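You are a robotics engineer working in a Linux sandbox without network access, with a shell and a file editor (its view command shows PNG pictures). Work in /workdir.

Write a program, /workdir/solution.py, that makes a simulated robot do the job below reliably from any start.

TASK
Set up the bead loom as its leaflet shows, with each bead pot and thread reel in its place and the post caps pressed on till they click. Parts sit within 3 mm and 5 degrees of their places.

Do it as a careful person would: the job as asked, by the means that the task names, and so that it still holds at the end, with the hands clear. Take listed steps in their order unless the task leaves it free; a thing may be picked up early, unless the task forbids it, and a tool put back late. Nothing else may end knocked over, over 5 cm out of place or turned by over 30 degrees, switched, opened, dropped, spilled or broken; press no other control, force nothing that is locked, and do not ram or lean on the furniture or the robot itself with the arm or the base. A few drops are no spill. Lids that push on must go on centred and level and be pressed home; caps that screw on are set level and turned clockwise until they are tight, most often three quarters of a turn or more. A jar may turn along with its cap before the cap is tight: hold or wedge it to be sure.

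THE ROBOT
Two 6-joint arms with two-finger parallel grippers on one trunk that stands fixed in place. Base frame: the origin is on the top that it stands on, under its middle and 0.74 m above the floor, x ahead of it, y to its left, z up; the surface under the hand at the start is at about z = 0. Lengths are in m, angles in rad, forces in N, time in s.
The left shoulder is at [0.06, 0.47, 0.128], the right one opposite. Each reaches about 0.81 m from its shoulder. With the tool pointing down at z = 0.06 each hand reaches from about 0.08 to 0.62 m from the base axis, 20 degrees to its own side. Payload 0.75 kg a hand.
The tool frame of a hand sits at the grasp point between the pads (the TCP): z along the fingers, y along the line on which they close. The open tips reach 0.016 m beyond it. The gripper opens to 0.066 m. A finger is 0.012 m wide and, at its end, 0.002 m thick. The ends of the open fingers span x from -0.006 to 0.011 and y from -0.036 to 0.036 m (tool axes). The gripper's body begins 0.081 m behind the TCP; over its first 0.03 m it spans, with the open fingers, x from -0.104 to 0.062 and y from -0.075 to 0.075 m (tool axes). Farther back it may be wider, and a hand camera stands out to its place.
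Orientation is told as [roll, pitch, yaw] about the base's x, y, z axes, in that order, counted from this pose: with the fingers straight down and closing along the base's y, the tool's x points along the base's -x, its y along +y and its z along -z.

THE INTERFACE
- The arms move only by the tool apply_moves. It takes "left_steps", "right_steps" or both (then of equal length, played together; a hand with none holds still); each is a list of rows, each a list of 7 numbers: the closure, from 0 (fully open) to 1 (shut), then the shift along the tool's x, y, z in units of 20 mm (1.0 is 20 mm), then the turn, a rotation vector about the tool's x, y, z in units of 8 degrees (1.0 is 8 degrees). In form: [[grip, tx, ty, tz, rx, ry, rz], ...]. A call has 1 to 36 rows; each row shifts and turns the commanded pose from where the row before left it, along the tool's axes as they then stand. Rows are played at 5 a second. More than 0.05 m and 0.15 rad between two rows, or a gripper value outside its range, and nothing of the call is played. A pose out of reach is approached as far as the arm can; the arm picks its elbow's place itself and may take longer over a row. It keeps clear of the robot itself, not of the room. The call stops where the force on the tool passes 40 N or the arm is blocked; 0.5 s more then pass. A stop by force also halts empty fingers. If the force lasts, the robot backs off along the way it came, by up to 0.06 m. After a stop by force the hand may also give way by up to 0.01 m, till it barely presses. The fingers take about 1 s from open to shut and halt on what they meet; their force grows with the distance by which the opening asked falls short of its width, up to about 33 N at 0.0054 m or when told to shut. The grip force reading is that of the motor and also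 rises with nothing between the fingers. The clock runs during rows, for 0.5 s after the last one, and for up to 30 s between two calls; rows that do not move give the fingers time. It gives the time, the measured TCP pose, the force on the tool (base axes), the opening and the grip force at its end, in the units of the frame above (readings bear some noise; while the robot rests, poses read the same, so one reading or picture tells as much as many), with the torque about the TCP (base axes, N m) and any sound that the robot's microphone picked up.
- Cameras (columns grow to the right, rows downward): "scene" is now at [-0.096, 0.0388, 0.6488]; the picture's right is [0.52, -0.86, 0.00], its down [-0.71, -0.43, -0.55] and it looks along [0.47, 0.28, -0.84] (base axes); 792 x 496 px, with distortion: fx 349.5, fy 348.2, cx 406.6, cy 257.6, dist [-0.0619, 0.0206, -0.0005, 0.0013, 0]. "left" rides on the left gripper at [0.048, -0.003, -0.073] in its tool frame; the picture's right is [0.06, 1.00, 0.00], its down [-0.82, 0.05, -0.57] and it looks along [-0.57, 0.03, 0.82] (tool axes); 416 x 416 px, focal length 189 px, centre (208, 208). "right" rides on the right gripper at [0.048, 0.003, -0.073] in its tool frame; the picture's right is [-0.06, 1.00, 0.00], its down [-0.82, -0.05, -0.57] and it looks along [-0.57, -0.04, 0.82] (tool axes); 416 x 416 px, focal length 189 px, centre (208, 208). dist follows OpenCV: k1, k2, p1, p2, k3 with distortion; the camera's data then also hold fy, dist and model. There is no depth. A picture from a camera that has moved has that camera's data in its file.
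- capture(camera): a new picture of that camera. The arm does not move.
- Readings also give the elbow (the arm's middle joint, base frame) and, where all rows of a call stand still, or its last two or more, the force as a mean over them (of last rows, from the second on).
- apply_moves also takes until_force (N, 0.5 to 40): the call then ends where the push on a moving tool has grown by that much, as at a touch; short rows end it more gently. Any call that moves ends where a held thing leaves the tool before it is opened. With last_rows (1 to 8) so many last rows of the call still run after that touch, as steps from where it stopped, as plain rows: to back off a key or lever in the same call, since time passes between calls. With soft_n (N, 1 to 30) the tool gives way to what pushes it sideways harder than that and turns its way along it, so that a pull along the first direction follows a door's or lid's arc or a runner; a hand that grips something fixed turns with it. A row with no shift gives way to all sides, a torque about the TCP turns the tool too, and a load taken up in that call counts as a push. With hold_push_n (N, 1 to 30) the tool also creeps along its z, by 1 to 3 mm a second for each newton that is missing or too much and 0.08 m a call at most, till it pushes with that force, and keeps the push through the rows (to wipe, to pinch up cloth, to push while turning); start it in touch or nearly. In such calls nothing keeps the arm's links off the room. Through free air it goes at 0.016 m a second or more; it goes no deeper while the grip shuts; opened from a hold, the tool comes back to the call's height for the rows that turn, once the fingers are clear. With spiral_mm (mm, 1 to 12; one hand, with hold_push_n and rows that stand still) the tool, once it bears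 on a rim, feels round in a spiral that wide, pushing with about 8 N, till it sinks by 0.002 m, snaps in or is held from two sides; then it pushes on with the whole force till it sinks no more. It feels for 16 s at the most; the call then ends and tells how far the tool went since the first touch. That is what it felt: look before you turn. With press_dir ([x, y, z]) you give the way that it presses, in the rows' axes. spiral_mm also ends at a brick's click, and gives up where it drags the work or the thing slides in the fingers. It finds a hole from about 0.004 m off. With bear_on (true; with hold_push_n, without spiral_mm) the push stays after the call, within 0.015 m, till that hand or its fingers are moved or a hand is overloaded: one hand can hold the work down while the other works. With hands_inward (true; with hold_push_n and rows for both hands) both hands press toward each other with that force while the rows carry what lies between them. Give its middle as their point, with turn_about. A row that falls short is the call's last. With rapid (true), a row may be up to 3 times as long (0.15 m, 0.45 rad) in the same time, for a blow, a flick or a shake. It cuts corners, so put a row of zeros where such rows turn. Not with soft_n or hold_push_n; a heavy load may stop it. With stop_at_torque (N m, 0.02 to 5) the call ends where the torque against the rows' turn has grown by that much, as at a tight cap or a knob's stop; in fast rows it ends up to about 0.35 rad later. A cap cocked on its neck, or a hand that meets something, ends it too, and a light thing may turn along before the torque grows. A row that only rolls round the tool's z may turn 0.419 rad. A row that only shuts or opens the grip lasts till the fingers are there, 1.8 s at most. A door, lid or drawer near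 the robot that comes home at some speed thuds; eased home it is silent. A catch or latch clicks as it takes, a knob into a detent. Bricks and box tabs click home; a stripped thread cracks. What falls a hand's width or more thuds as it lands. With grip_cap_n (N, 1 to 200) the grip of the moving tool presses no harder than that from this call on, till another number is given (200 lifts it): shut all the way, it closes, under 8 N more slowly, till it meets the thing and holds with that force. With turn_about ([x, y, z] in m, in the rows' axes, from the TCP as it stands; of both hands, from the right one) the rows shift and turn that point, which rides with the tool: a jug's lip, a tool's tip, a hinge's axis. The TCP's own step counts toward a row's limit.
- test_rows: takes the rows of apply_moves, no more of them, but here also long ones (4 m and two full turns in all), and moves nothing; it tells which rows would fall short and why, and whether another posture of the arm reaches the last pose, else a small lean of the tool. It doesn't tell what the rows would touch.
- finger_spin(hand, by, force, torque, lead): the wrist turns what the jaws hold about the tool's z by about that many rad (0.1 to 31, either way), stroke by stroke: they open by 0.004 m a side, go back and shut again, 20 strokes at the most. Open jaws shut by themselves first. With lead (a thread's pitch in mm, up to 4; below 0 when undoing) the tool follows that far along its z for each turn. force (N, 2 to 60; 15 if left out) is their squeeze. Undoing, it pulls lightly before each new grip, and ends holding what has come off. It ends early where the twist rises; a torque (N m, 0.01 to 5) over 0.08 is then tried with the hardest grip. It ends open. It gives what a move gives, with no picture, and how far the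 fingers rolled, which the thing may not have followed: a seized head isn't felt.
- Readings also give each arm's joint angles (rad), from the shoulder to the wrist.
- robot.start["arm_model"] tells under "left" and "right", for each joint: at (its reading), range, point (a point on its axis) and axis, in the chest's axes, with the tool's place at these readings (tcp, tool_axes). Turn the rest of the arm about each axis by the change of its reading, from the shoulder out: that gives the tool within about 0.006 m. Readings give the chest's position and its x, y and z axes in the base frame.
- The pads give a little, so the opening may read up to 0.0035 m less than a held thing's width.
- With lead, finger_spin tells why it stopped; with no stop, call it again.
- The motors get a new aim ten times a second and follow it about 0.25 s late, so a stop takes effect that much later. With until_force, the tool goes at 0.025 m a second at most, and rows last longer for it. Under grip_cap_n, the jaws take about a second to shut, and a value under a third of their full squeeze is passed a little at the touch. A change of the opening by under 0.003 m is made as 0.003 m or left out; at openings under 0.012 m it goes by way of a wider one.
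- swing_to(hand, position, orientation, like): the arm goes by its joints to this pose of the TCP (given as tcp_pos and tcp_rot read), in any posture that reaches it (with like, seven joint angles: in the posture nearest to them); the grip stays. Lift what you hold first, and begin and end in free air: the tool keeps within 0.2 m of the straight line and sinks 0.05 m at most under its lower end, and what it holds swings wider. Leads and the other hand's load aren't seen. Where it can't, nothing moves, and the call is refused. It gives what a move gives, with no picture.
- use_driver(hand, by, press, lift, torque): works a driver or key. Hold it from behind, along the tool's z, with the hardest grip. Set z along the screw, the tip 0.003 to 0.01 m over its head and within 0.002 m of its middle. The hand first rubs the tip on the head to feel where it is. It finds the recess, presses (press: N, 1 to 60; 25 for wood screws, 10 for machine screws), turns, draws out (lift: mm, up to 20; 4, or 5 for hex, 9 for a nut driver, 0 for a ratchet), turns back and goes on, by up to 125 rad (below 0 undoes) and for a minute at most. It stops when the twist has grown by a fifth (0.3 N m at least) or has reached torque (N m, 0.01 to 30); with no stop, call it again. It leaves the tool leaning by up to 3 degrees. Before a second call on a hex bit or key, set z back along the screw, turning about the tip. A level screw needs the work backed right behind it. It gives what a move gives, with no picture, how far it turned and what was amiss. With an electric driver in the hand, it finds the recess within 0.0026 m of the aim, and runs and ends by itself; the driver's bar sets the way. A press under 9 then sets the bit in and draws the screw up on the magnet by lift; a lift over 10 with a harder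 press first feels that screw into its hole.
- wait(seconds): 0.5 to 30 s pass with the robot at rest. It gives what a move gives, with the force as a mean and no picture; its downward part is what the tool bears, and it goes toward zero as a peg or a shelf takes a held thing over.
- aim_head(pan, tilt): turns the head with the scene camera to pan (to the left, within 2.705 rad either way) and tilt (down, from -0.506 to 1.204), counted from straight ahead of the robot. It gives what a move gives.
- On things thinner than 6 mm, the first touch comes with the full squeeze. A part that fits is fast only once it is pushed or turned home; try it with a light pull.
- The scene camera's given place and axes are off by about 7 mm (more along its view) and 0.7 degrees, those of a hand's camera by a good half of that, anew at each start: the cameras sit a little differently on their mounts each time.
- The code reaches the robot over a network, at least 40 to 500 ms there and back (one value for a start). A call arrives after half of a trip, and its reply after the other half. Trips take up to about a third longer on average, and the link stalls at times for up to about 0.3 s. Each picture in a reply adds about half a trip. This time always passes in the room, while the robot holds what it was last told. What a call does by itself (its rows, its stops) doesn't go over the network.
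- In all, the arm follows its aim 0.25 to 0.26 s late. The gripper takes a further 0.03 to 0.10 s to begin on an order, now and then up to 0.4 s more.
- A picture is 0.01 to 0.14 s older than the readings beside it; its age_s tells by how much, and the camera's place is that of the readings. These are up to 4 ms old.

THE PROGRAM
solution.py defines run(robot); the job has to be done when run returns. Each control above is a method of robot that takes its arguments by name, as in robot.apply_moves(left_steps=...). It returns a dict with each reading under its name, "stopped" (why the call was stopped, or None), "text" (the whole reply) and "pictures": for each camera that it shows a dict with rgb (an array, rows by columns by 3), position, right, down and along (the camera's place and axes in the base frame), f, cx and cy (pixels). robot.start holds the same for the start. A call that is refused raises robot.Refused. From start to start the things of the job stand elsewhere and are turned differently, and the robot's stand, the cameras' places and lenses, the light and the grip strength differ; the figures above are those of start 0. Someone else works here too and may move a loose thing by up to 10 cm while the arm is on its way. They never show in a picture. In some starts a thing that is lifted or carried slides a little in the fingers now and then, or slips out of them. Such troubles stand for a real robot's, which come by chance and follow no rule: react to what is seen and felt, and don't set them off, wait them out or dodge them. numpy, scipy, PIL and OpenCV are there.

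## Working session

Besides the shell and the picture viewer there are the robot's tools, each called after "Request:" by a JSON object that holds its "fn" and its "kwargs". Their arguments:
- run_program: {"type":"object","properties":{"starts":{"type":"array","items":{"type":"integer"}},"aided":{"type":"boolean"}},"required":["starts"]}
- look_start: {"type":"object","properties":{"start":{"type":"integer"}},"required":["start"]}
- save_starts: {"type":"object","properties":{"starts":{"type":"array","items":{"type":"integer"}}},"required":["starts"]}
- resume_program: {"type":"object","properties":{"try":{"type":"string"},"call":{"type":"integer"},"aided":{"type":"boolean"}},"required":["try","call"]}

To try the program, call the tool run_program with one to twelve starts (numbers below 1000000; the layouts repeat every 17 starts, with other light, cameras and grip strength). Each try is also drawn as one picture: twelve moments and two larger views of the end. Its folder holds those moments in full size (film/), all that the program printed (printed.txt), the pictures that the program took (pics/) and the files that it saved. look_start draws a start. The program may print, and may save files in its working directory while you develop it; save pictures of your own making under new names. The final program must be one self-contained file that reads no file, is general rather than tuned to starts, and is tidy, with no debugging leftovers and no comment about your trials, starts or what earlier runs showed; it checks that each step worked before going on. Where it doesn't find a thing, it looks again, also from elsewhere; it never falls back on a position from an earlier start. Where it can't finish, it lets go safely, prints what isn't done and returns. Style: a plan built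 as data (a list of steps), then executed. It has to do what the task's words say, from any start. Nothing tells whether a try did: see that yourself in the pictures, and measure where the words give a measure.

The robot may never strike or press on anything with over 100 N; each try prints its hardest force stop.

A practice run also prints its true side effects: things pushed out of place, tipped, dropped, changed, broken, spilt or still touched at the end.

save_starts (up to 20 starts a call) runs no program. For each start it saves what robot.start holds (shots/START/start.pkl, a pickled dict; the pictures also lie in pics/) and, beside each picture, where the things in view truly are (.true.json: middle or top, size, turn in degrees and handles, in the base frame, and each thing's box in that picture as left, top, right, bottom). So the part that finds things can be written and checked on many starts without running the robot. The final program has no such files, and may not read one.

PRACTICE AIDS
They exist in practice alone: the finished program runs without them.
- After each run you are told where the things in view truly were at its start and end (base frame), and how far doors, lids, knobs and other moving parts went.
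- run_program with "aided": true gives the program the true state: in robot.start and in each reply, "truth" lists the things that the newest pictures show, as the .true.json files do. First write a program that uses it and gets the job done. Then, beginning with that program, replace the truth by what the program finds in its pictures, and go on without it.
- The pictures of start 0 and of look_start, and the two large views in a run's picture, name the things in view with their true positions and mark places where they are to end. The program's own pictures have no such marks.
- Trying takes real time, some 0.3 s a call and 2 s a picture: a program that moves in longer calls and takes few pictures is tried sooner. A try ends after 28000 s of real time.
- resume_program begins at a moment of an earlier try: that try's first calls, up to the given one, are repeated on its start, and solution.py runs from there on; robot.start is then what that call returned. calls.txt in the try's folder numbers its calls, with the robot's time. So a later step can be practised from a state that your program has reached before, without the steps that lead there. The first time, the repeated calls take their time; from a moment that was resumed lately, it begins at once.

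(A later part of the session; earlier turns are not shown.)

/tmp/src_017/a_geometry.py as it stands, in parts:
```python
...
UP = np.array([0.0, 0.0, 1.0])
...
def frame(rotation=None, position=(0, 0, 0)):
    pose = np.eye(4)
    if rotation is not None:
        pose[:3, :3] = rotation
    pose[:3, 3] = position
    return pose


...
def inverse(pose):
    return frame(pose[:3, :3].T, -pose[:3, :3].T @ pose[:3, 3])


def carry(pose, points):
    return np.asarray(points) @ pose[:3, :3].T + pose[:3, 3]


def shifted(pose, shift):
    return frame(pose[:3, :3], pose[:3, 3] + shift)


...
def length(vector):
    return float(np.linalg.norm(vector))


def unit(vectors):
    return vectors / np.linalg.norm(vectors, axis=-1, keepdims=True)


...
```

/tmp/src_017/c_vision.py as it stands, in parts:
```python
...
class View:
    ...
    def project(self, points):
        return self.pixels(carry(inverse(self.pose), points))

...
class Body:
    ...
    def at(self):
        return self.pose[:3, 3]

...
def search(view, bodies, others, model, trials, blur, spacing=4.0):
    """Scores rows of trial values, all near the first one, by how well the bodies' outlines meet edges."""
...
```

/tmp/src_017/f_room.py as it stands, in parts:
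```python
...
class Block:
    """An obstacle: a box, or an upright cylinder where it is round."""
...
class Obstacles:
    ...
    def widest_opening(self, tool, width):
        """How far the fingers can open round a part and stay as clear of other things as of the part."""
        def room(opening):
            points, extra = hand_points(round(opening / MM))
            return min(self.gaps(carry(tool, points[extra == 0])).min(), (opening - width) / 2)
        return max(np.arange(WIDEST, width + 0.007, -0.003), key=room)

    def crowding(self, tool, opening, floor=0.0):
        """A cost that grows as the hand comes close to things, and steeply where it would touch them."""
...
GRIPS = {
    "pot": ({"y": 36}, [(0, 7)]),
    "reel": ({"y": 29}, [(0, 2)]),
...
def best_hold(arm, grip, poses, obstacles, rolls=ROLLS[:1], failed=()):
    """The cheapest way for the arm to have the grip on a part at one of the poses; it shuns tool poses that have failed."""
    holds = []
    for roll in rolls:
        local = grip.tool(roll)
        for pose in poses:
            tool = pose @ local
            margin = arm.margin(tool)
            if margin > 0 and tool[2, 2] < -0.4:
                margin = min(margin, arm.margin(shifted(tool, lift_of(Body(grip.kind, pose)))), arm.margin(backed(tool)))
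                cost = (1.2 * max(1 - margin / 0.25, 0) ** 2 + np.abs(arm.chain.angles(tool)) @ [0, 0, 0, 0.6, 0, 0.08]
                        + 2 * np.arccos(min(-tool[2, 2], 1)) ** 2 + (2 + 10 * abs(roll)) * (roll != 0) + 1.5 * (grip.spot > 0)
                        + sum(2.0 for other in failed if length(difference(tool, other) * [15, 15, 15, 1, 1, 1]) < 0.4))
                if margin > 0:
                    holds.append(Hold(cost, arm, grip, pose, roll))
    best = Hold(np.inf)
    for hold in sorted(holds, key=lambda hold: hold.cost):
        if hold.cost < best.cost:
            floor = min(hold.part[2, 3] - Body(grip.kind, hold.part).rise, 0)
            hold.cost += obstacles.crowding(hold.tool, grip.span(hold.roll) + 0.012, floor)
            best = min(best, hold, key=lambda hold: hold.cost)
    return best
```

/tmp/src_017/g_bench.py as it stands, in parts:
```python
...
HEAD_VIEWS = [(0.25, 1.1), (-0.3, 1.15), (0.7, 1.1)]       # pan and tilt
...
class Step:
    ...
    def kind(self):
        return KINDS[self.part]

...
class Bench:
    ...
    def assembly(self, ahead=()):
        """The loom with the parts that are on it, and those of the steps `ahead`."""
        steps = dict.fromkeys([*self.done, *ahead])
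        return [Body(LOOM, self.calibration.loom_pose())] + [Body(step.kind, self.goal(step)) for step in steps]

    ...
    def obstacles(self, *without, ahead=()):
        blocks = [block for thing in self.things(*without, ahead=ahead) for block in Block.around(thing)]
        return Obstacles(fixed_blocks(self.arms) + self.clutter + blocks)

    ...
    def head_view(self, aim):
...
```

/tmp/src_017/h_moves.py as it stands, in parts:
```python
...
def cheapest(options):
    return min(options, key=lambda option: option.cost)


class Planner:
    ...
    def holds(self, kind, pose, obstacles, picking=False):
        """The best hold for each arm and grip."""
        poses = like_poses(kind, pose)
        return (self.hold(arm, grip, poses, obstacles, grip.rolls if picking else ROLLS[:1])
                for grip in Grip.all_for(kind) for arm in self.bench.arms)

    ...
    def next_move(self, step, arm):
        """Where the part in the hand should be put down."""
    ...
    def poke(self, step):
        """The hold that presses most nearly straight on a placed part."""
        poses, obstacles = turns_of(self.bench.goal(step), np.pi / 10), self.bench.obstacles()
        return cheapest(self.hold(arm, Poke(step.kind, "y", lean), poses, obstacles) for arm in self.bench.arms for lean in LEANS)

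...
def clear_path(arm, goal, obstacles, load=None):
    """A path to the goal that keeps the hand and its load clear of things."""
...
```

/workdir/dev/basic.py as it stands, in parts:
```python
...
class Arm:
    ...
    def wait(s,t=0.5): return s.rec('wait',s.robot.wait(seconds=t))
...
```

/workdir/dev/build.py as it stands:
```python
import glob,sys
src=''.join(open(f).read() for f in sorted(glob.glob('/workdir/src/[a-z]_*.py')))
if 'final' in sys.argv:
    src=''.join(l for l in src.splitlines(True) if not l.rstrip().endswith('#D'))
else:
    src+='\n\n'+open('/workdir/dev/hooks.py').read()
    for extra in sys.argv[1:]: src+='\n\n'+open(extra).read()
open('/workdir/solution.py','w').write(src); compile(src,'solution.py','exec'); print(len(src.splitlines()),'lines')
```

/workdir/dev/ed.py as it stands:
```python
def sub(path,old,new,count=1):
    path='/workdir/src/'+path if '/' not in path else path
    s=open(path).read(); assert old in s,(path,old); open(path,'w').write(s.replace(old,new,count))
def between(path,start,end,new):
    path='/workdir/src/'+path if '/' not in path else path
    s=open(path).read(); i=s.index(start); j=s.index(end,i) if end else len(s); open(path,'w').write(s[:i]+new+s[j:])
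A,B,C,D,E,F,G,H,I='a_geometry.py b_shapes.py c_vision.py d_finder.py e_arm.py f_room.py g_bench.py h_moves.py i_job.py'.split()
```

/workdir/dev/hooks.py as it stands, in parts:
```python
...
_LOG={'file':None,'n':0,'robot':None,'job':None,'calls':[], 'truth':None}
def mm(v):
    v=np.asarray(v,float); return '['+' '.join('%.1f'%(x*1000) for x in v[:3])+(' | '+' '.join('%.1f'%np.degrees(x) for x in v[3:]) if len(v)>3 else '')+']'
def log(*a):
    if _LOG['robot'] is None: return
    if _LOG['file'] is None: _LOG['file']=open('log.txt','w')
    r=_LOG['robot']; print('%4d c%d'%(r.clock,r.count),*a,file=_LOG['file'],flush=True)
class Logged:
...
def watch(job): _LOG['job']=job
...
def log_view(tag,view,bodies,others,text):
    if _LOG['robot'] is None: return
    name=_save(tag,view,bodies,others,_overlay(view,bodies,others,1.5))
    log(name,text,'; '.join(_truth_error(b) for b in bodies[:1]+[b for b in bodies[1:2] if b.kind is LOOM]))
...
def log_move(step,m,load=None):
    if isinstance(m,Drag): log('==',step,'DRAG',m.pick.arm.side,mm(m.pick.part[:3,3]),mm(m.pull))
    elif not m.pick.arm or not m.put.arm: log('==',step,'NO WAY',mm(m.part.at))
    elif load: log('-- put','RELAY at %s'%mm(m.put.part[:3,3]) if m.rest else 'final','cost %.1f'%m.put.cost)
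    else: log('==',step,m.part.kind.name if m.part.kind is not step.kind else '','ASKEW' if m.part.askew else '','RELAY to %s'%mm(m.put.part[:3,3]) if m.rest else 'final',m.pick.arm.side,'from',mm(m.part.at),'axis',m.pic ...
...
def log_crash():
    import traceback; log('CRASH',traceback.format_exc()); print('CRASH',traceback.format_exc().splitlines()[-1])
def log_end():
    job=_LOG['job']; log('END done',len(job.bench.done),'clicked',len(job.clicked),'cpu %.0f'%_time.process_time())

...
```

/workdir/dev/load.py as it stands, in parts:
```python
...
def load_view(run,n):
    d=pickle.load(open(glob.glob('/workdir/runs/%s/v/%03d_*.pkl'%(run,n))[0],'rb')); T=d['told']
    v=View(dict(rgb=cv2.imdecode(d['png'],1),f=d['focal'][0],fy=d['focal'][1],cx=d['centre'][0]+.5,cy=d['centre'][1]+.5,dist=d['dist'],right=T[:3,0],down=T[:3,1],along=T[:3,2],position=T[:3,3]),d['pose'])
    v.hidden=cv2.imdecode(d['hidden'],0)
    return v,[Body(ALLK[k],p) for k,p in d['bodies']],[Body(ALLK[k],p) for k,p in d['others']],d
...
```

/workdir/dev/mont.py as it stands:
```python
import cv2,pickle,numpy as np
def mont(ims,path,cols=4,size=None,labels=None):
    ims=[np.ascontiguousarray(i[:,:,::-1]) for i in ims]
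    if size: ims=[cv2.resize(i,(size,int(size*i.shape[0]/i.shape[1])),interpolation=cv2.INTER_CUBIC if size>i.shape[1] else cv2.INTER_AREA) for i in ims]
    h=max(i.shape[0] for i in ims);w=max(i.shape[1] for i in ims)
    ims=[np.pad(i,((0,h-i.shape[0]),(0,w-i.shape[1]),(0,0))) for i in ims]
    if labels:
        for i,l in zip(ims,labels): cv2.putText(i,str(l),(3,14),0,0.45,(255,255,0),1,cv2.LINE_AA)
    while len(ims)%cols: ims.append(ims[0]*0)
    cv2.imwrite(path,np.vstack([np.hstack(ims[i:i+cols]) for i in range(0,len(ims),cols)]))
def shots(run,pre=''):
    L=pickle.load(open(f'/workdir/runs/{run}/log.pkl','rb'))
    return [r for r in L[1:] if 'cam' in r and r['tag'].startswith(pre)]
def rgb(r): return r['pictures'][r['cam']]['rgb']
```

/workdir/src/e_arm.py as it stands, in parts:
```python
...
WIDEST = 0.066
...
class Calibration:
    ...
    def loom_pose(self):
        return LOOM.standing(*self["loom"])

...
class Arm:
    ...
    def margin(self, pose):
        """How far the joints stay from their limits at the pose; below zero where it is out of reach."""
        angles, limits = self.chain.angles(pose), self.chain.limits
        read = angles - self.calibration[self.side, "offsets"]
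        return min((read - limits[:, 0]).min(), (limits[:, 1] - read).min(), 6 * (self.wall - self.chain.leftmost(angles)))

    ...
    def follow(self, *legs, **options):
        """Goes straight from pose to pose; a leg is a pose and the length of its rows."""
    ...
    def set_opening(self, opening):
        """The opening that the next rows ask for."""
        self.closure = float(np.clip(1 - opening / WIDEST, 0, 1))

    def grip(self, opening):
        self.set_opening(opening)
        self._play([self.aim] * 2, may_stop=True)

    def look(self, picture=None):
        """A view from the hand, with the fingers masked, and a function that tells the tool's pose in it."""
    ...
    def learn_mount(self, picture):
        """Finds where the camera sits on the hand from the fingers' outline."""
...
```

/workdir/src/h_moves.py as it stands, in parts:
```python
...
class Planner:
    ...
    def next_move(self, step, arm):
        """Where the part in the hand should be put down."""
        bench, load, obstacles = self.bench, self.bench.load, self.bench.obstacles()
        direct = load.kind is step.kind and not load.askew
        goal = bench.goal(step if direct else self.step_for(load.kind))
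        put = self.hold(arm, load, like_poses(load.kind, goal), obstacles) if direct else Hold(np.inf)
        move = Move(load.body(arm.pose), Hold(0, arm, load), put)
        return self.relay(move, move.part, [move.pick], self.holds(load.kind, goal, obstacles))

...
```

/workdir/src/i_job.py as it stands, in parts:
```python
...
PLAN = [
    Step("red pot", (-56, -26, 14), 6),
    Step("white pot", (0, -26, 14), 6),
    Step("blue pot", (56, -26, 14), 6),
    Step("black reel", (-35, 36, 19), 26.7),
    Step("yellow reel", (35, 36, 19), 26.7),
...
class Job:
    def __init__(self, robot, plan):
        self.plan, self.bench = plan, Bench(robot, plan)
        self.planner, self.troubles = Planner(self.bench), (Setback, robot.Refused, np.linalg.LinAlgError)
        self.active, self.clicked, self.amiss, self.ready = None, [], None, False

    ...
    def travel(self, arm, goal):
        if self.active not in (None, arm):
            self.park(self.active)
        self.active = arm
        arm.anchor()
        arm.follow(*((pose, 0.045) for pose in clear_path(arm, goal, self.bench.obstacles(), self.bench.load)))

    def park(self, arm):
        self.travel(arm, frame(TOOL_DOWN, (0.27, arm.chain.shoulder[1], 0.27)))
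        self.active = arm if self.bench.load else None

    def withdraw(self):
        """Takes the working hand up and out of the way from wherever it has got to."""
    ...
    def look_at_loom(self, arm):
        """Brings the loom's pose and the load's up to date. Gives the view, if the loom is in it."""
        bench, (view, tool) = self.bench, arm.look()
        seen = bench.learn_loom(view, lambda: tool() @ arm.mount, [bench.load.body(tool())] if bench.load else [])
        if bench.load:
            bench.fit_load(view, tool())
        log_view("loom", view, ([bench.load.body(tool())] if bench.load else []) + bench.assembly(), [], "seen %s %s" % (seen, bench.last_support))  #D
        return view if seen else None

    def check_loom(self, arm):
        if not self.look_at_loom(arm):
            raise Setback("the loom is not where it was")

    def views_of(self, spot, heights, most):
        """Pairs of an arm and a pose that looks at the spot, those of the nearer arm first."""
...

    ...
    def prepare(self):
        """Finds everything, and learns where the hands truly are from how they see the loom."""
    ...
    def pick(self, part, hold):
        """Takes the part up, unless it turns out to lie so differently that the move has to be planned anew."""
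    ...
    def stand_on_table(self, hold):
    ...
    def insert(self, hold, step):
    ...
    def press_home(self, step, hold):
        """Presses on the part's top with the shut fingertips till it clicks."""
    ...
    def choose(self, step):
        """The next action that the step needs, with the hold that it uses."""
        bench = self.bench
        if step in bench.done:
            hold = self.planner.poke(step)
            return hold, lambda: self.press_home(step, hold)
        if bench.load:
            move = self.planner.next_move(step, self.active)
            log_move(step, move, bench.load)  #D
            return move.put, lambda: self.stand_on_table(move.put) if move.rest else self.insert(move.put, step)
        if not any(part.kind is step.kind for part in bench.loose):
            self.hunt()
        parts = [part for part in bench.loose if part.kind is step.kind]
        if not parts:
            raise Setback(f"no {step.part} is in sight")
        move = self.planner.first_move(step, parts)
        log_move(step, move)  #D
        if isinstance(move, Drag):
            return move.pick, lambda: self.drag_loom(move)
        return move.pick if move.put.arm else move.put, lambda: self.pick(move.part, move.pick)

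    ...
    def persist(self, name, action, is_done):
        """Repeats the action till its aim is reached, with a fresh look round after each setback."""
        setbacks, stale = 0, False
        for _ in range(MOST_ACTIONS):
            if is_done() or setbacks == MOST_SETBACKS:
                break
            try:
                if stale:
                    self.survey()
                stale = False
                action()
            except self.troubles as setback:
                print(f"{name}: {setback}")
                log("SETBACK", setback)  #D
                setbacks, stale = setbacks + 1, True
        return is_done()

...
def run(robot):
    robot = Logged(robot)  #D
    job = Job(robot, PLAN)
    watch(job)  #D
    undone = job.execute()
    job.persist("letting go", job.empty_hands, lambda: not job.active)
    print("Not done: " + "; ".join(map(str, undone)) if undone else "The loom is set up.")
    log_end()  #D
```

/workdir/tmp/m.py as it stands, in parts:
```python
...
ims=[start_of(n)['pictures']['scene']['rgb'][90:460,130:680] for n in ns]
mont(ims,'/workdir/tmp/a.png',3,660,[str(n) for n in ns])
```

```bash
cd /workdir && python3 - <<'EOF'
import sys; sys.path.insert(0,'dev')
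from ed import *
sub(F,'''        return max(np.arange(WIDEST, width + 0.007, -0.003), key=room)''','''        return max(np.arange(WIDEST, width + 0.007, -0.003), key=room, default=WIDEST)''')
sub(F,'''            floor = min(hold.part[2, 3] - Body(grip.kind, hold.part).rise, 0)
''','''            floor = min(hold.part[2, 3] - Body(grip.kind, hold.part).rise, 0) - 0.005 * isinstance(grip, Load)
''')
sub(F,'''"pot": ({"y": 36}, [(0, 7)]),''','''"pot": ({"y": 36}, [(0, 4), (0, 7)]),''')
sub(I,'''        if step in bench.done:
            hold = self.planner.poke(step)
            return hold, lambda: self.press_home(step, hold)
        if bench.load:
            move = self.planner.next_move(step, self.active)
            log_move(step, move, bench.load)  #D
            return move.put, lambda: self.stand_on_table(move.put) if move.rest else self.insert(move.put, step)
''','''        if bench.load:
            move = self.planner.next_move(step, self.active)
            log_move(step, move, bench.load)  #D
            return move.put, lambda: self.stand_on_table(move.put) if move.rest else self.insert(move.put, step)
        if step in bench.done:
            hold = self.planner.poke(step)
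            return hold, lambda: self.press_home(step, hold)
''')
sub(H,'''direct = load.kind is step.kind and not load.askew''','''direct = load.kind is step.kind and step not in bench.done and not load.askew''')
sub(I,'''                print(f"{name}: {setback}")
''','''                self.setbacks[name] = setback
''')
sub(I,'''self.active, self.clicked, self.amiss, self.ready = None, [], None, False''','''self.active, self.clicked, self.amiss, self.ready, self.setbacks = None, [], None, False, {}''')
sub(I,'''    print("Not done: " + "; ".join(map(str, undone)) if undone else "The loom is set up.")
''','''    for step in undone:
        print(f"Not done: {step} ({job.setbacks.get(step, 'it is not in its place')})")
    if not undone:
        print("The loom is set up.")
''')
EOF
cat > dev/x_drop.py <<'EOF'
def run(robot):
    start=int(os.getcwd().split('start')[-1]); rng=np.random.default_rng(start)
    robot=Logged(robot); job=Job(robot,PLAN); watch(job); b=job.bench
    try:
        for arm in b.arms: arm.learn_mount(robot.start["pictures"][arm.side])
        job.prepare()
        truth=robot.start['truth']
        parts=[p for p in b.loose if any(length(p.at-np.array(t['centre']))<0.02 for t in truth)]
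        rng.shuffle(parts); parts.sort(key=lambda p:p.kind.shape!='cap'); n=0
        for part in parts:
            if n>=9: break
            try:
                step=rng.choice([s for s in PLAN if s.kind is part.kind])
                hold=cheapest(job.planner.holds(part.kind,part.pose,b.obstacles(part),True))
                if hold.cost>8: continue
                job.pick(part,hold)
                if not b.load: continue
                arm=hold.arm; g=b.goal(step)[:3,3]; p=arm.target; u=rng.uniform(0.1,1)
                while True:
                    goal=shifted(p,u*np.r_[g[:2]-p[:2,3],0])
                    if arm.margin(goal)>0.02 or u<0.05: break
                    u*=0.8
                path=clear_path(arm,goal,b.obstacles(),b.load); aims=[]
                arm.follow(*((q,0.045) for q in path[:-2]),may_stop=True)
                arm.set_opening(arm.width+0.004); arm.follow(*((q,0.045) for q in path[-2:]),may_stop=True); arm.grip(WIDEST)
                b.load=None; n+=1; r=robot.wait(seconds=2); at=arm.pose[:3,3]
                before=[t for t in _LOG['prev']] if 'prev' in _LOG else truth
                job.park(arm)
                view=b.head_view(HEAD_VIEWS[0]); T=_LOG['truth']; _LOG['prev']=T
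                C=[t for t in T if part.kind.shape in t['name'] and ('cap' in t['name'])==(part.kind.shape=='cap') and min(length(np.array(t['centre'])-o['centre']) for o in before)>0.004]
                if not C: log('LOST',part.kind.name); continue
                t=min(C,key=lambda t:length(np.array(t['centre'])[:2]-at[:2])); c=np.array(t['centre'])
                log('FELL',part.kind.name,'from',mm(at),'to',t['centre'],'tilt',t['tilt'],'yaw',t['yaw'],t['foot_top_z'],'loom',mm(carry(inverse(b.calibration.loom_pose()),c)))
                log_view('fhead',view,b.assembly(),b.loose,'%s %s'%(part.kind.name,t['centre']))
                b.clutter.append(Block(frame(None,c),(0.02,0.02,0.02)))
                for a,pose in job.views_of(c,[0.15],1):
                    job.travel(a,pose); v,tool=a.look(); log_view('fhand',v,b.assembly(),b.loose,'%s %s'%(part.kind.name,t['centre']))
                    pose=shifted(pose,0.05*unit(c-pose[:3,3]))
                    if a.margin(pose)>0 and b.obstacles().crowding(pose,WIDEST)<1:
                        a.follow((pose,0.015)); v,tool=a.look(); log_view('fnear',v,b.assembly(),b.loose,'%s %s'%(part.kind.name,t['centre']))
                        a.follow((shifted(pose,0.05*UP),0.02))
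            except Setback as e:
                log('SETBACK',e); job.withdraw()
                if b.load: job.active.grip(WIDEST); b.load=None
    except Exception: log_crash()
    log_end()
EOF
python3 dev/build.py dev/x_drop.py
```

```text
2313 lines
```

Request:
{"fn": "run_program", "kwargs": {"starts": [42,43,44,45,46], "aided": true}}

```text
start 42: the program ran to its end; ended at 440 s after 224 calls; force stops 0; side effects: none; picture: runs/020_start42/film.png
truly, at the start (base frame, m): loom base middle [0.26, 0.123, 0.024], turned -91.0 degrees; slotted post middle [0.557, 0.397, 0.032], turned 88.0 degrees; slotted post middle [0.025, 0.197, 0.032], turned -170.0 degrees; slotted post middle [0.093, 0.321, 0.032], turned 108.0 degrees; slotted post middle [0.326, 0.34, 0.032], turned -32.0 degrees; warp roller middle [0.442, 0.201, 0.012], turned -4.0 degrees; warp comb middle [0.245, 0.492, 0.03], turned 42.0 degrees; warp roller middle [0.367, -0.01, 0.012], turned 0.0 degrees; warp comb middle [0.342, 0.497, 0.03], turned 138.0 degrees; red bead pot middle [0.18, -0.181, 0.014], turned -119.0 degrees; white bead pot middle [0.39, -0.165, 0.014], turned -160.0 degrees; blue bead pot middle [0.447, -0.018, 0.014], turned -171.0 degrees; black thread reel middle [0.13, -0.007, 0.019], turned 14.0 degrees; yellow thread reel middle [0.383, 0.364, 0.019], turned -100.0 degrees; post cap middle [0.478, -0.139, 0.008], turned -102.0 degrees; post cap middle [0.154, -0.095, 0.008], turned 43.0 degrees
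truly, at the end (base frame, m): loom base middle [0.26, 0.123, 0.024], turned -91.0 degrees; slotted post middle [0.451, 0.351, 0.032], turned 87.0 degrees; slotted post middle [0.146, 0.215, 0.032], turned -170.0 degrees; slotted post middle [0.245, 0.083, 0.039], turned 32.0 degrees; slotted post middle [0.366, 0.313, 0.011], turned -31.0 degrees; warp roller middle [0.442, 0.201, 0.012], turned -4.0 degrees; warp comb middle [0.245, 0.492, 0.03], turned 42.0 degrees; warp roller middle [0.367, -0.01, 0.012], turned 0.0 degrees; warp comb middle [0.342, 0.497, 0.03], turned 138.0 degrees; red bead pot middle [0.195, -0.107, 0.014], turned 86.0 degrees; white bead pot middle [0.431, -0.215, 0.014], turned -147.0 degrees; blue bead pot middle [0.447, -0.018, 0.014], turned -171.0 degrees; black thread reel middle [0.167, 0.035, 0.019], turned 2.0 degrees; yellow thread reel middle [0.401, 0.304, 0.019], turned -113.0 degrees; post cap middle [0.459, -0.082, 0.008], turned -102.0 degrees; post cap middle [0.064, 0.007, 0.008], turned -98.0 degrees

start 43: the program ran to its end; ended at 398 s after 212 calls; force stops 0; side effects: none; picture: runs/020_start43/film.png
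truly, at the start (base frame, m): loom base middle [0.286, 0.142, 0.024], turned -92.0 degrees; slotted post middle [0.073, 0.16, 0.032], turned -41.0 degrees; slotted post middle [0.136, 0.061, 0.032], turned -28.0 degrees; slotted post middle [0.324, 0.417, 0.032], turned -147.0 degrees; slotted post middle [0.186, 0.434, 0.032], turned 89.0 degrees; warp roller middle [0.394, 0.229, 0.012], turned 5.0 degrees; warp comb middle [0.431, 0.37, 0.03], turned -152.0 degrees; warp roller middle [0.392, 0.025, 0.012], turned 3.0 degrees; warp comb middle [0.382, 0.508, 0.03], turned -148.0 degrees; red bead pot middle [0.34, -0.1, 0.014], turned -58.0 degrees; white bead pot middle [0.371, -0.176, 0.014], turned 100.0 degrees; blue bead pot middle [0.459, -0.1, 0.014], turned -5.0 degrees; black thread reel middle [0.451, 0.016, 0.019], turned -62.0 degrees; yellow thread reel middle [0.456, 0.152, 0.019], turned -20.0 degrees; post cap middle [0.159, 0.179, 0.008], turned 63.0 degrees; post cap middle [0.049, -0.092, 0.008], turned 168.0 degrees
truly, at the end (base frame, m): loom base middle [0.286, 0.142, 0.024], turned -92.0 degrees; slotted post middle [0.124, 0.121, 0.032], turned -41.0 degrees; slotted post middle [0.177, 0.16, 0.013], turned -82.0 degrees; slotted post middle [0.276, 0.392, 0.011], turned -41.0 degrees; slotted post middle [0.293, 0.336, 0.032], turned 89.0 degrees; warp roller middle [0.394, 0.229, 0.012], turned 5.0 degrees; warp comb middle [0.348, 0.206, 0.036], turned 94.0 degrees; warp roller middle [0.351, 0.132, 0.035], turned -48.0 degrees; warp comb middle [0.382, 0.508, 0.03], turned -148.0 degrees; red bead pot middle [0.34, -0.1, 0.014], turned -58.0 degrees; white bead pot middle [0.371, -0.176, 0.014], turned 100.0 degrees; blue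 bead pot middle [0.459, -0.1, 0.014], turned -5.0 degrees; black thread reel middle [0.484, 0.1, 0.014], turned 153.0 degrees; yellow thread reel middle [0.46, 0.155, 0.019], turned -22.0 degrees; post cap middle [0.125, 0.34, 0.008], turned -23.0 degrees; post cap middle [0.148, 0.015, 0.008], turned 164.0 degrees

start 44: the program ran to its end; ended at 411 s after 227 calls; force stops 0; side effects: none; picture: runs/020_start44/film.png
truly, at the start (base frame, m): loom base middle [0.267, 0.113, 0.024], turned -90.0 degrees; slotted post middle [0.305, 0.389, 0.032], turned -150.0 degrees; slotted post middle [0.096, 0.303, 0.032], turned -122.0 degrees; slotted post middle [0.407, 0.376, 0.032], turned 120.0 degrees; slotted post middle [0.225, 0.367, 0.032], turned -3.0 degrees; warp roller middle [0.409, 0.243, 0.012], turned 32.0 degrees; warp comb middle [0.294, 0.501, 0.03], turned 91.0 degrees; warp roller middle [0.389, 0.081, 0.012], turned -2.0 degrees; warp comb middle [0.468, 0.489, 0.03], turned 68.0 degrees; red bead pot middle [0.486, -0.173, 0.014], turned -139.0 degrees; white bead pot middle [0.278, -0.126, 0.014], turned -28.0 degrees; blue bead pot middle [0.071, -0.12, 0.014], turned -165.0 degrees; black thread reel middle [0.422, -0.099, 0.019], turned -76.0 degrees; yellow thread reel middle [0.141, 0.169, 0.019], turned -153.0 degrees; post cap middle [0.455, 0.056, 0.008], turned 1.0 degrees; post cap middle [0.219, -0.204, 0.008], turned -149.0 degrees
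truly, at the end (base frame, m): loom base middle [0.267, 0.113, 0.024], turned -90.0 degrees; slotted post middle [0.358, 0.074, 0.011], turned 179.0 degrees; slotted post middle [0.096, 0.303, 0.032], turned -122.0 degrees; slotted post middle [0.433, 0.376, 0.013], turned -4.0 degrees; slotted post middle [0.225, 0.367, 0.032], turned -3.0 degrees; warp roller middle [0.409, 0.243, 0.012], turned 32.0 degrees; warp comb middle [0.311, 0.116, 0.05], turned 94.0 degrees; warp roller middle [0.388, 0.081, 0.012], turned -2.0 degrees; warp comb middle [0.415, 0.446, 0.011], turned -96.0 degrees; red bead pot middle [0.471, -0.016, 0.018], turned -174.0 degrees; white bead pot middle [0.392, -0.015, 0.018], turned 88.0 degrees; blue bead pot middle [0.071, -0.12, 0.014], turned -165.0 degrees; black thread reel middle [0.42, -0.085, 0.015], turned -133.0 degrees; yellow thread reel middle [0.141, 0.229, 0.019], turned 156.0 degrees; post cap middle [0.354, 0.015, 0.008], turned 2.0 degrees; post cap middle [0.219, -0.204, 0.008], turned -149.0 degrees

start 45: the program ran to its end; ended at 477 s after 245 calls; force stops 0; side effects: none; picture: runs/020_start45/film.png
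truly, at the start (base frame, m): loom base middle [0.278, 0.084, 0.024], turned -86.0 degrees; slotted post middle [0.249, 0.463, 0.032], turned 111.0 degrees; slotted post middle [0.38, 0.335, 0.032], turned 120.0 degrees; slotted post middle [0.457, 0.305, 0.032], turned 52.0 degrees; slotted post middle [0.282, 0.391, 0.032], turned -152.0 degrees; warp roller middle [0.387, 0.221, 0.012], turned 0.0 degrees; warp comb middle [0.058, 0.28, 0.03], turned -130.0 degrees; warp roller middle [0.385, -0.015, 0.012], turned 0.0 degrees; warp comb middle [0.407, 0.394, 0.03], turned 83.0 degrees; red bead pot middle [0.16, -0.019, 0.014], turned -73.0 degrees; white bead pot middle [0.46, -0.102, 0.014], turned -30.0 degrees; blue bead pot middle [0.155, -0.215, 0.014], turned 73.0 degrees; black thread reel middle [0.451, 0.075, 0.019], turned 0.0 degrees; yellow thread reel middle [0.397, 0.109, 0.019], turned 168.0 degrees; post cap middle [0.343, -0.175, 0.008], turned 145.0 degrees; post cap middle [0.11, -0.124, 0.008], turned 11.0 degrees
truly, at the end (base frame, m): loom base middle [0.283, 0.139, 0.024], turned -86.0 degrees; slotted post middle [0.249, 0.451, 0.032], turned 111.0 degrees; slotted post middle [0.364, 0.224, 0.011], turned 176.0 degrees; slotted post middle [0.457, 0.305, 0.032], turned 52.0 degrees; slotted post middle [0.277, 0.347, 0.011], turned 176.0 degrees; warp roller middle [0.389, 0.221, 0.012], turned 0.0 degrees; warp comb middle [0.156, 0.099, 0.011], turned 45.0 degrees; warp roller middle [0.385, -0.015, 0.012], turned 0.0 degrees; warp comb middle [0.381, 0.235, 0.052], turned 84.0 degrees; red bead pot middle [0.16, -0.019, 0.014], turned -73.0 degrees; white bead pot middle [0.279, 0.007, 0.037], turned 169.0 degrees; blue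 bead pot middle [0.155, -0.215, 0.014], turned 73.0 degrees; black thread reel middle [0.451, 0.077, 0.019], turned 0.0 degrees; yellow thread reel middle [0.399, 0.104, 0.019], turned 175.0 degrees; post cap middle [0.478, 0.048, 0.008], turned 144.0 degrees; post cap middle [0.175, -0.06, 0.008], turned 77.0 degrees

start 46: the program ran to its end; ended at 335 s after 220 calls; force stops 0; side effects: none; picture: runs/020_start46/film.png
truly, at the start (base frame, m): loom base middle [0.27, 0.13, 0.024], turned -90.0 degrees; slotted post middle [0.308, 0.424, 0.032], turned 71.0 degrees; slotted post middle [0.147, 0.344, 0.032], turned 86.0 degrees; slotted post middle [0.351, 0.364, 0.032], turned -133.0 degrees; slotted post middle [0.366, 0.53, 0.032], turned -6.0 degrees; warp roller middle [0.44, 0.171, 0.012], turned 3.0 degrees; warp comb middle [0.213, 0.484, 0.03], turned 30.0 degrees; warp roller middle [0.411, -0.001, 0.012], turned -4.0 degrees; warp comb middle [0.42, 0.418, 0.03], turned 95.0 degrees; red bead pot middle [0.49, -0.207, 0.014], turned -108.0 degrees; white bead pot middle [0.098, -0.02, 0.014], turned 93.0 degrees; blue bead pot middle [0.26, -0.129, 0.014], turned -69.0 degrees; black thread reel middle [0.412, 0.293, 0.019], turned 112.0 degrees; yellow thread reel middle [0.414, 0.361, 0.019], turned 89.0 degrees; post cap middle [0.138, -0.094, 0.008], turned -70.0 degrees; post cap middle [0.148, 0.116, 0.008], turned -3.0 degrees
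truly, at the end (base frame, m): loom base middle [0.27, 0.13, 0.024], turned -90.0 degrees; slotted post middle [0.308, 0.382, 0.032], turned 71.0 degrees; slotted post middle [0.167, 0.336, 0.032], turned 86.0 degrees; slotted post middle [0.351, 0.364, 0.032], turned -133.0 degrees; slotted post middle [0.416, 0.55, 0.011], turned -95.0 degrees; warp roller middle [0.44, 0.171, 0.012], turned 3.0 degrees; warp comb middle [0.288, 0.198, 0.047], turned -1.0 degrees; warp roller middle [0.41, 0.0, 0.012], turned -5.0 degrees; warp comb middle [0.534, 0.428, 0.011], turned 116.0 degrees; red bead pot middle [0.616, -0.207, 0.014], turned -133.0 degrees; white bead pot middle [0.098, -0.02, 0.014], turned 93.0 degrees; blue bead pot middle [0.279, -0.124, 0.014], turned -74.0 degrees; black thread reel middle [0.412, 0.293, 0.019], turned 112.0 degrees; yellow thread reel middle [0.394, 0.33, 0.019], turned 74.0 degrees; post cap middle [0.176, -0.048, 0.024], turned -70.0 degrees; post cap middle [0.179, -0.055, 0.008], turned -45.0 degrees
```

```bash
cd /workdir
grep -h "FELL\|LOST\|CRASH\|SETB" runs/020*/log.txt | cut -c10-170
```

```text
FELL cap from [441.0 -47.8 145.3] to [0.459, -0.082, 0.008] tilt 0 yaw -102.0 [0.0, 0.016] loom [200.7 201.9 -1.5]
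FELL cap from [189.4 63.8 144.1] to [0.064, 0.007, 0.008] tilt 0 yaw -98.0 [0.0, 0.016] loom [122.1 -196.9 -1.5]
FELL post from [237.4 89.0 170.4] to [0.245, 0.083, 0.039] tilt 90 yaw 38.0 [0.026, 0.052] loom [41.9 -17.9 29.5]
 FELL post from [298.3 231.9 171.7] to [0.366, 0.313, 0.011] tilt 90 yaw -31.0 [0.0, 0.022] loom [-190.9 97.3 1.5]
 FELL post from [202.5 240.4 168.3] to [0.146, 0.215, 0.032] tilt 0 yaw -170.0 [0.0, 0.064] loom [-87.6 -120.6 22.5]
 FELL white pot from [371.1 -116.2 153.4] to [0.431, -0.215, 0.014] tilt 180 yaw -147.0 [0.0, 0.028] loom [335.2 175.0 4.5]
 FELL red pot from [204.9 -50.4 153.1] to [0.195, -0.107, 0.014] tilt 180 yaw 86.0 [0.0, 0.028] loom [233.1 -63.5 4.5]
 FELL black reel from [192.6 50.3 154.6] to [0.167, 0.035, 0.019] tilt 0 yaw 2.0 [0.0, 0.038] loom [91.8 -95.1 9.5]
 FELL post from [417.7 348.5 167.6] to [0.451, 0.351, 0.032] tilt 0 yaw 87.0 [0.0, 0.064] loom [-231.2 180.9 22.5]
FELL cap from [164.5 63.3 146.4] to [0.148, 0.015, 0.008] tilt 180 yaw 164.0 [0.0, 0.016] loom [131.5 -133.9 -1.5]
FELL cap from [235.5 278.1 143.7] to [0.125, 0.34, 0.008] tilt 180 yaw -23.0 [0.0, 0.016] loom [-192.7 -166.5 -1.5]
FELL post from [168.1 107.1 168.4] to [0.124, 0.121, 0.032] tilt 0 yaw -41.0 [0.0, 0.064] loom [26.3 -161.6 22.5]
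FELL comb from [363.1 208.6 171.5] to [0.347, 0.205, 0.036] tilt 98 yaw 96.0 [0.015, 0.057] loom [-64.0 58.8 26.5]
 FELL post from [329.2 403.8 172.7] to [0.276, 0.392, 0.011] tilt 90 yaw -41.0 [0.0, 0.022] loom [-248.9 -17.5 1.5]
 FELL post from [328.0 272.4 169.0] to [0.177, 0.16, 0.013] tilt 90 yaw -82.0 [0.0, 0.026] loom [-14.4 -109.8 3.5]
 FELL black reel from [337.6 153.9 153.9] to [0.46, 0.155, 0.019] tilt 0 yaw -22.0 [0.0, 0.038] loom [-17.8 173.5 9.5]
 FELL roller from [331.5 177.4 144.8] to [0.351, 0.132, 0.035] tilt 87 yaw -48.0 [0.0, 0.07] loom [8.9 65.6 25.5]
 FELL post from [330.5 295.1 171.2] to [0.293, 0.336, 0.032] tilt 0 yaw 89.0 [0.0, 0.064] loom [-193.5 2.2 22.5]
FELL cap from [302.1 -2.2 137.8] to [0.354, 0.015, 0.008] tilt 0 yaw 2.0 [0.0, 0.016] loom [95.9 87.6 -1.5]
FELL white pot from [263.6 -17.7 151.6] to [0.393, -0.015, 0.018] tilt 90 yaw 87.0 [-0.003, 0.039] loom [126.3 126.2 8.5]
FELL post from [312.7 68.6 170.6] to [0.358, 0.074, 0.011] tilt 90 yaw 179.0 [0.0, 0.022] loom [37.0 92.1 1.5]
 FELL red pot from [397.0 -47.1 150.3] to [0.471, -0.016, 0.018] tilt 90 yaw -174.0 [-0.007, 0.043] loom [128.2 204.1 8.5]
 FELL yellow reel from [163.6 158.5 154.5] to [0.141, 0.229, 0.019] tilt 180 yaw 156.0 [0.0, 0.038] loom [-119.5 -124.8 9.5]
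 FELL black reel from [401.9 -49.0 155.3] to [0.42, -0.085, 0.015] tilt 90 yaw -133.0 [-0.006, 0.035] loom [196.9 151.4 5.5]
 FELL comb from [272.8 51.8 172.5] to [0.311, 0.116, 0.05] tilt 9 yaw 94.0 [0.019, 0.082] loom [-5.0 44.1 40.5]
 FELL post from [357.9 259.0 172.9] to [0.433, 0.377, 0.013] tilt 90 yaw -7.0 [0.0, 0.026] loom [-265.0 168.4 3.5]
 FELL comb from [414.7 362.2 169.4] to [0.415, 0.446, 0.011] tilt 90 yaw -96.0 [0.0, 0.022] loom [-334.1 151.0 1.5]
FELL cap from [192.4 5.2 143.5] to [0.175, -0.06, 0.008] tilt 0 yaw 77.0 [0.0, 0.016] loom [135.4 -116.8 -1.5]
FELL cap from [336.2 0.2 145.4] to [0.478, 0.048, 0.008] tilt 180 yaw 144.0 [0.0, 0.016] loom [52.7 194.0 -1.5]
SETBACK the loom is not where it was
SETBACK the loom is not where it was
FELL comb from [207.2 97.9 167.3] to [0.156, 0.099, 0.011] tilt 90 yaw 45.0 [0.0, 0.022] loom [-25.9 -132.9 1.5]
 FELL post from [363.7 108.3 173.3] to [0.364, 0.224, 0.011] tilt 90 yaw 176.0 [0.0, 0.022] loom [-133.8 84.5 1.5]
 FELL comb from [355.5 177.0 174.4] to [0.381, 0.235, 0.052] tilt 0 yaw 84.0 [0.022, 0.082] loom [-143.4 102.4 42.5]
 FELL post from [320.4 252.4 172.9] to [0.277, 0.347, 0.011] tilt 90 yaw 176.0 [0.0, 0.022] loom [-263.3 7.6 1.5]
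 SETBACK the loom is not where it was
 FELL white pot from [335.8 20.6 154.4] to [0.279, 0.007, 0.037] tilt 90 yaw 169.0 [0.012, 0.063] loom [75.8 -17.5 27.5]
 SETBACK the loom is not where it was
 SETBACK the loom is not where it was
 FELL post from [247.6 427.7 174.5] to [0.249, 0.451, 0.032] tilt 0 yaw 111.0 [0.0, 0.064] loom [-369.2 -12.1 22.5]
 FELL yellow reel from [385.8 94.3 152.6] to [0.399, 0.104, 0.019] tilt 0 yaw 175.0 [0.0, 0.038] loom [-11.8 109.6 9.5]
FELL cap from [216.3 -2.4 143.5] to [0.179, -0.055, 0.008] tilt 180 yaw -45.0 [0.0, 0.016] loom [183.6 -90.0 -1.5]
FELL cap from [204.6 -28.5 144.0] to [0.176, -0.048, 0.024] tilt 0 yaw -70.0 [0.016, 0.032] loom [176.4 -91.3 14.5]
FELL post from [365.1 489.2 170.4] to [0.416, 0.55, 0.011] tilt 90 yaw -95.0 [0.0, 0.022] loom [-423.8 143.2 1.5]
 FELL comb from [263.8 111.9 169.8] to [0.288, 0.198, 0.047] tilt 49 yaw -1.0 [0.019, 0.075] loom [-70.4 18.1 37.5]
 FELL blue pot from [257.2 -98.1 153.4] to [0.279, -0.124, 0.014] tilt 0 yaw -74.0 [0.0, 0.028] loom [251.7 12.5 4.5]
 FELL post from [297.9 336.5 171.1] to [0.308, 0.382, 0.032] tilt 0 yaw 71.0 [0.0, 0.064] loom [-254.6 36.3 22.5]
 FELL comb from [365.6 345.7 171.4] to [0.534, 0.428, 0.011] tilt 90 yaw 116.0 [0.0, 0.022] loom [-302.9 261.8 1.5]
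 FELL post from [211.0 319.2 170.7] to [0.167, 0.336, 0.032] tilt 0 yaw 86.0 [0.0, 0.064] loom [-207.2 -104.3 22.5]
 FELL red pot from [380.8 -35.6 153.5] to [0.616, -0.207, 0.014] tilt 180 yaw -133.0 [0.0, 0.028] loom [331.2 350.3 4.5]
```

```bash
cd /workdir && cat dev/load.py | head -70; cat > dev/fallen.py <<'EOF'
import glob,re
def fallen_cases():
    out=[]
    for d in sorted(glob.glob('/workdir/runs/020*')):
        cur=None
        for l in open(d+'/log.txt'):
            m=re.search(r'FELL (.*?) from \[(.*?)\] to \[(.*?)\] tilt (\d+) yaw (\S+)',l)
            if m: cur=dict(run=d.split('/')[-1],kind=m[1],start=[float(x)/1000 for x in m[2].split()],at=[float(x) for x in m[3].split(',')],tilt=int(m[4]),yaw=float(m[5])); out.append(cur)
            m=re.search(r' (\d\d\d)_(fhead|fhand|fnear)',l)
            if m: cur[m[2]]=int(m[1])
    return out
EOF
cat > dev/t32.py <<'EOF'
import sys; sys.path.insert(0,'dev')
from load import *; from fallen import *
T=[]
for n,c in enumerate(fallen_cases()):
    k=c.get('fnear') or c.get('fhand')
    if not k: print('noview',c); continue
    v,d=load_view(c['run'],k)[:2] if isinstance(load_view(c['run'],k),tuple) else (None,None)
    p=v.project(np.array(c['at'])); im=cv2.getRectSubPix(v.rgb,(110,110),tuple(map(float,p))); im=cv2.resize(im,(200,200),interpolation=cv2.INTER_CUBIC)
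    cv2.putText(im,'%d %s %d'%(n,c['kind'],c['tilt']),(2,12),0,0.45,(255,255,0),1); T.append(im)
while len(T)%8: T.append(T[0]*0)
cv2.imwrite('tmp/a.png',np.vstack([np.hstack(T[i:i+8]) for i in range(0,len(T),8)])[:,:,::-1])
EOF
python3 dev/t32.py
```

```text
import glob, sys, pickle, time
sys.path.insert(0,'/workdir/dev')
from mont import *
for _f in sorted(glob.glob('/workdir/src/[a-z]_*.py')):
    exec(compile(open(_f).read(),_f,'exec'))
np.set_printoptions(precision=2,suppress=True,linewidth=200)
def draw(view,bodies,others=(),zoom=2,crop=None,match=2):
    im=cv2.resize(view.rgb,None,fx=zoom,fy=zoom,interpolation=cv2.INTER_CUBIC)
    o=Outline(view,bodies,others,3.0/zoom*1.5)
    if len(o.points):
        px=o.pixels(view.pose,[b.pose for b in bodies]); off,q=o.match(px,match)
        for p,f,k in zip(px,off,q):
            cv2.circle(im,tuple(np.rint(((p+0.5)*zoom-0.5)*4).astype(int).tolist()),3,(0,255,0) if k>0.3 and abs(f)<1 else (255,0,255),-1,cv2.LINE_AA,2)
    if crop is not None:
        x0,y0,x1,y1=[int(max(0,c*zoom)) for c in crop]; im=im[y0:y1,x0:x1]
    return im
def truth_pose(t): return upright(*t['centre'][:2],t['foot_top_z'][0],np.radians(t['yaw']))
def truth_kind(n):
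    for k in('cap','post','comb','roller'):
        if k in n: return KINDS[k]
    return KINDS.get(n.split()[0]+' '+n.split()[-1])
def truth_body(t):
    k=truth_kind(t['name'])
    return Body(k,upright(*t['centre'],np.radians(t['yaw']))) if k else Body(LOOM,LOOM.standing(*t['centre'][:2],np.radians(t['yaw'])))
def start_of(s): return pickle.load(open(f'/workdir/shots/{s}/start.pkl','rb'))
def truth_of(s):
    import json
    d=json.load(open(glob.glob(f'/workdir/shots/{s}/pics/*scene*.true.json')[0]))
    return d if isinstance(d,list) else [v for v in d.values() if isinstance(v,list)][0]
exec(open('/workdir/dev/hooks.py').read())
ALLK=dict(KINDS,loom=LOOM,leaflet=LEAFLET)
def load_view(run,n):
    d=pickle.load(open(glob.glob('/workdir/runs/%s/v/%03d_*.pkl'%(run,n))[0],'rb')); T=d['told']
    v=View(dict(rgb=cv2.imdecode(d['png'],1),f=d['focal'][0],fy=d['focal'][1],cx=d['centre'][0]+.5,cy=d['centre'][1]+.5,dist=d['dist'],right=T[:3,0],down=T[:3,1],along=T[:3,2],position=T[:3,3]),d['pose'])
    v.hidden=cv2.imdecode(d['hidden'],0)
    return v,[Body(ALLK[k],p) for k,p in d['bodies']],[Body(ALLK[k],p) for k,p in d['others']],d
def views_of(run,tag): return [int(os.path.basename(f)[:3]) for f in sorted(glob.glob('/workdir/runs/%s/v/*_%s.pkl'%(run,tag)))]
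noview {'run': '020_start43', 'kind': 'cap', 'start': [0.2355, 0.2781, 0.1437], 'at': [0.125, 0.34, 0.008], 'tilt': 180, 'yaw': -23.0, 'fhead': 16}
```

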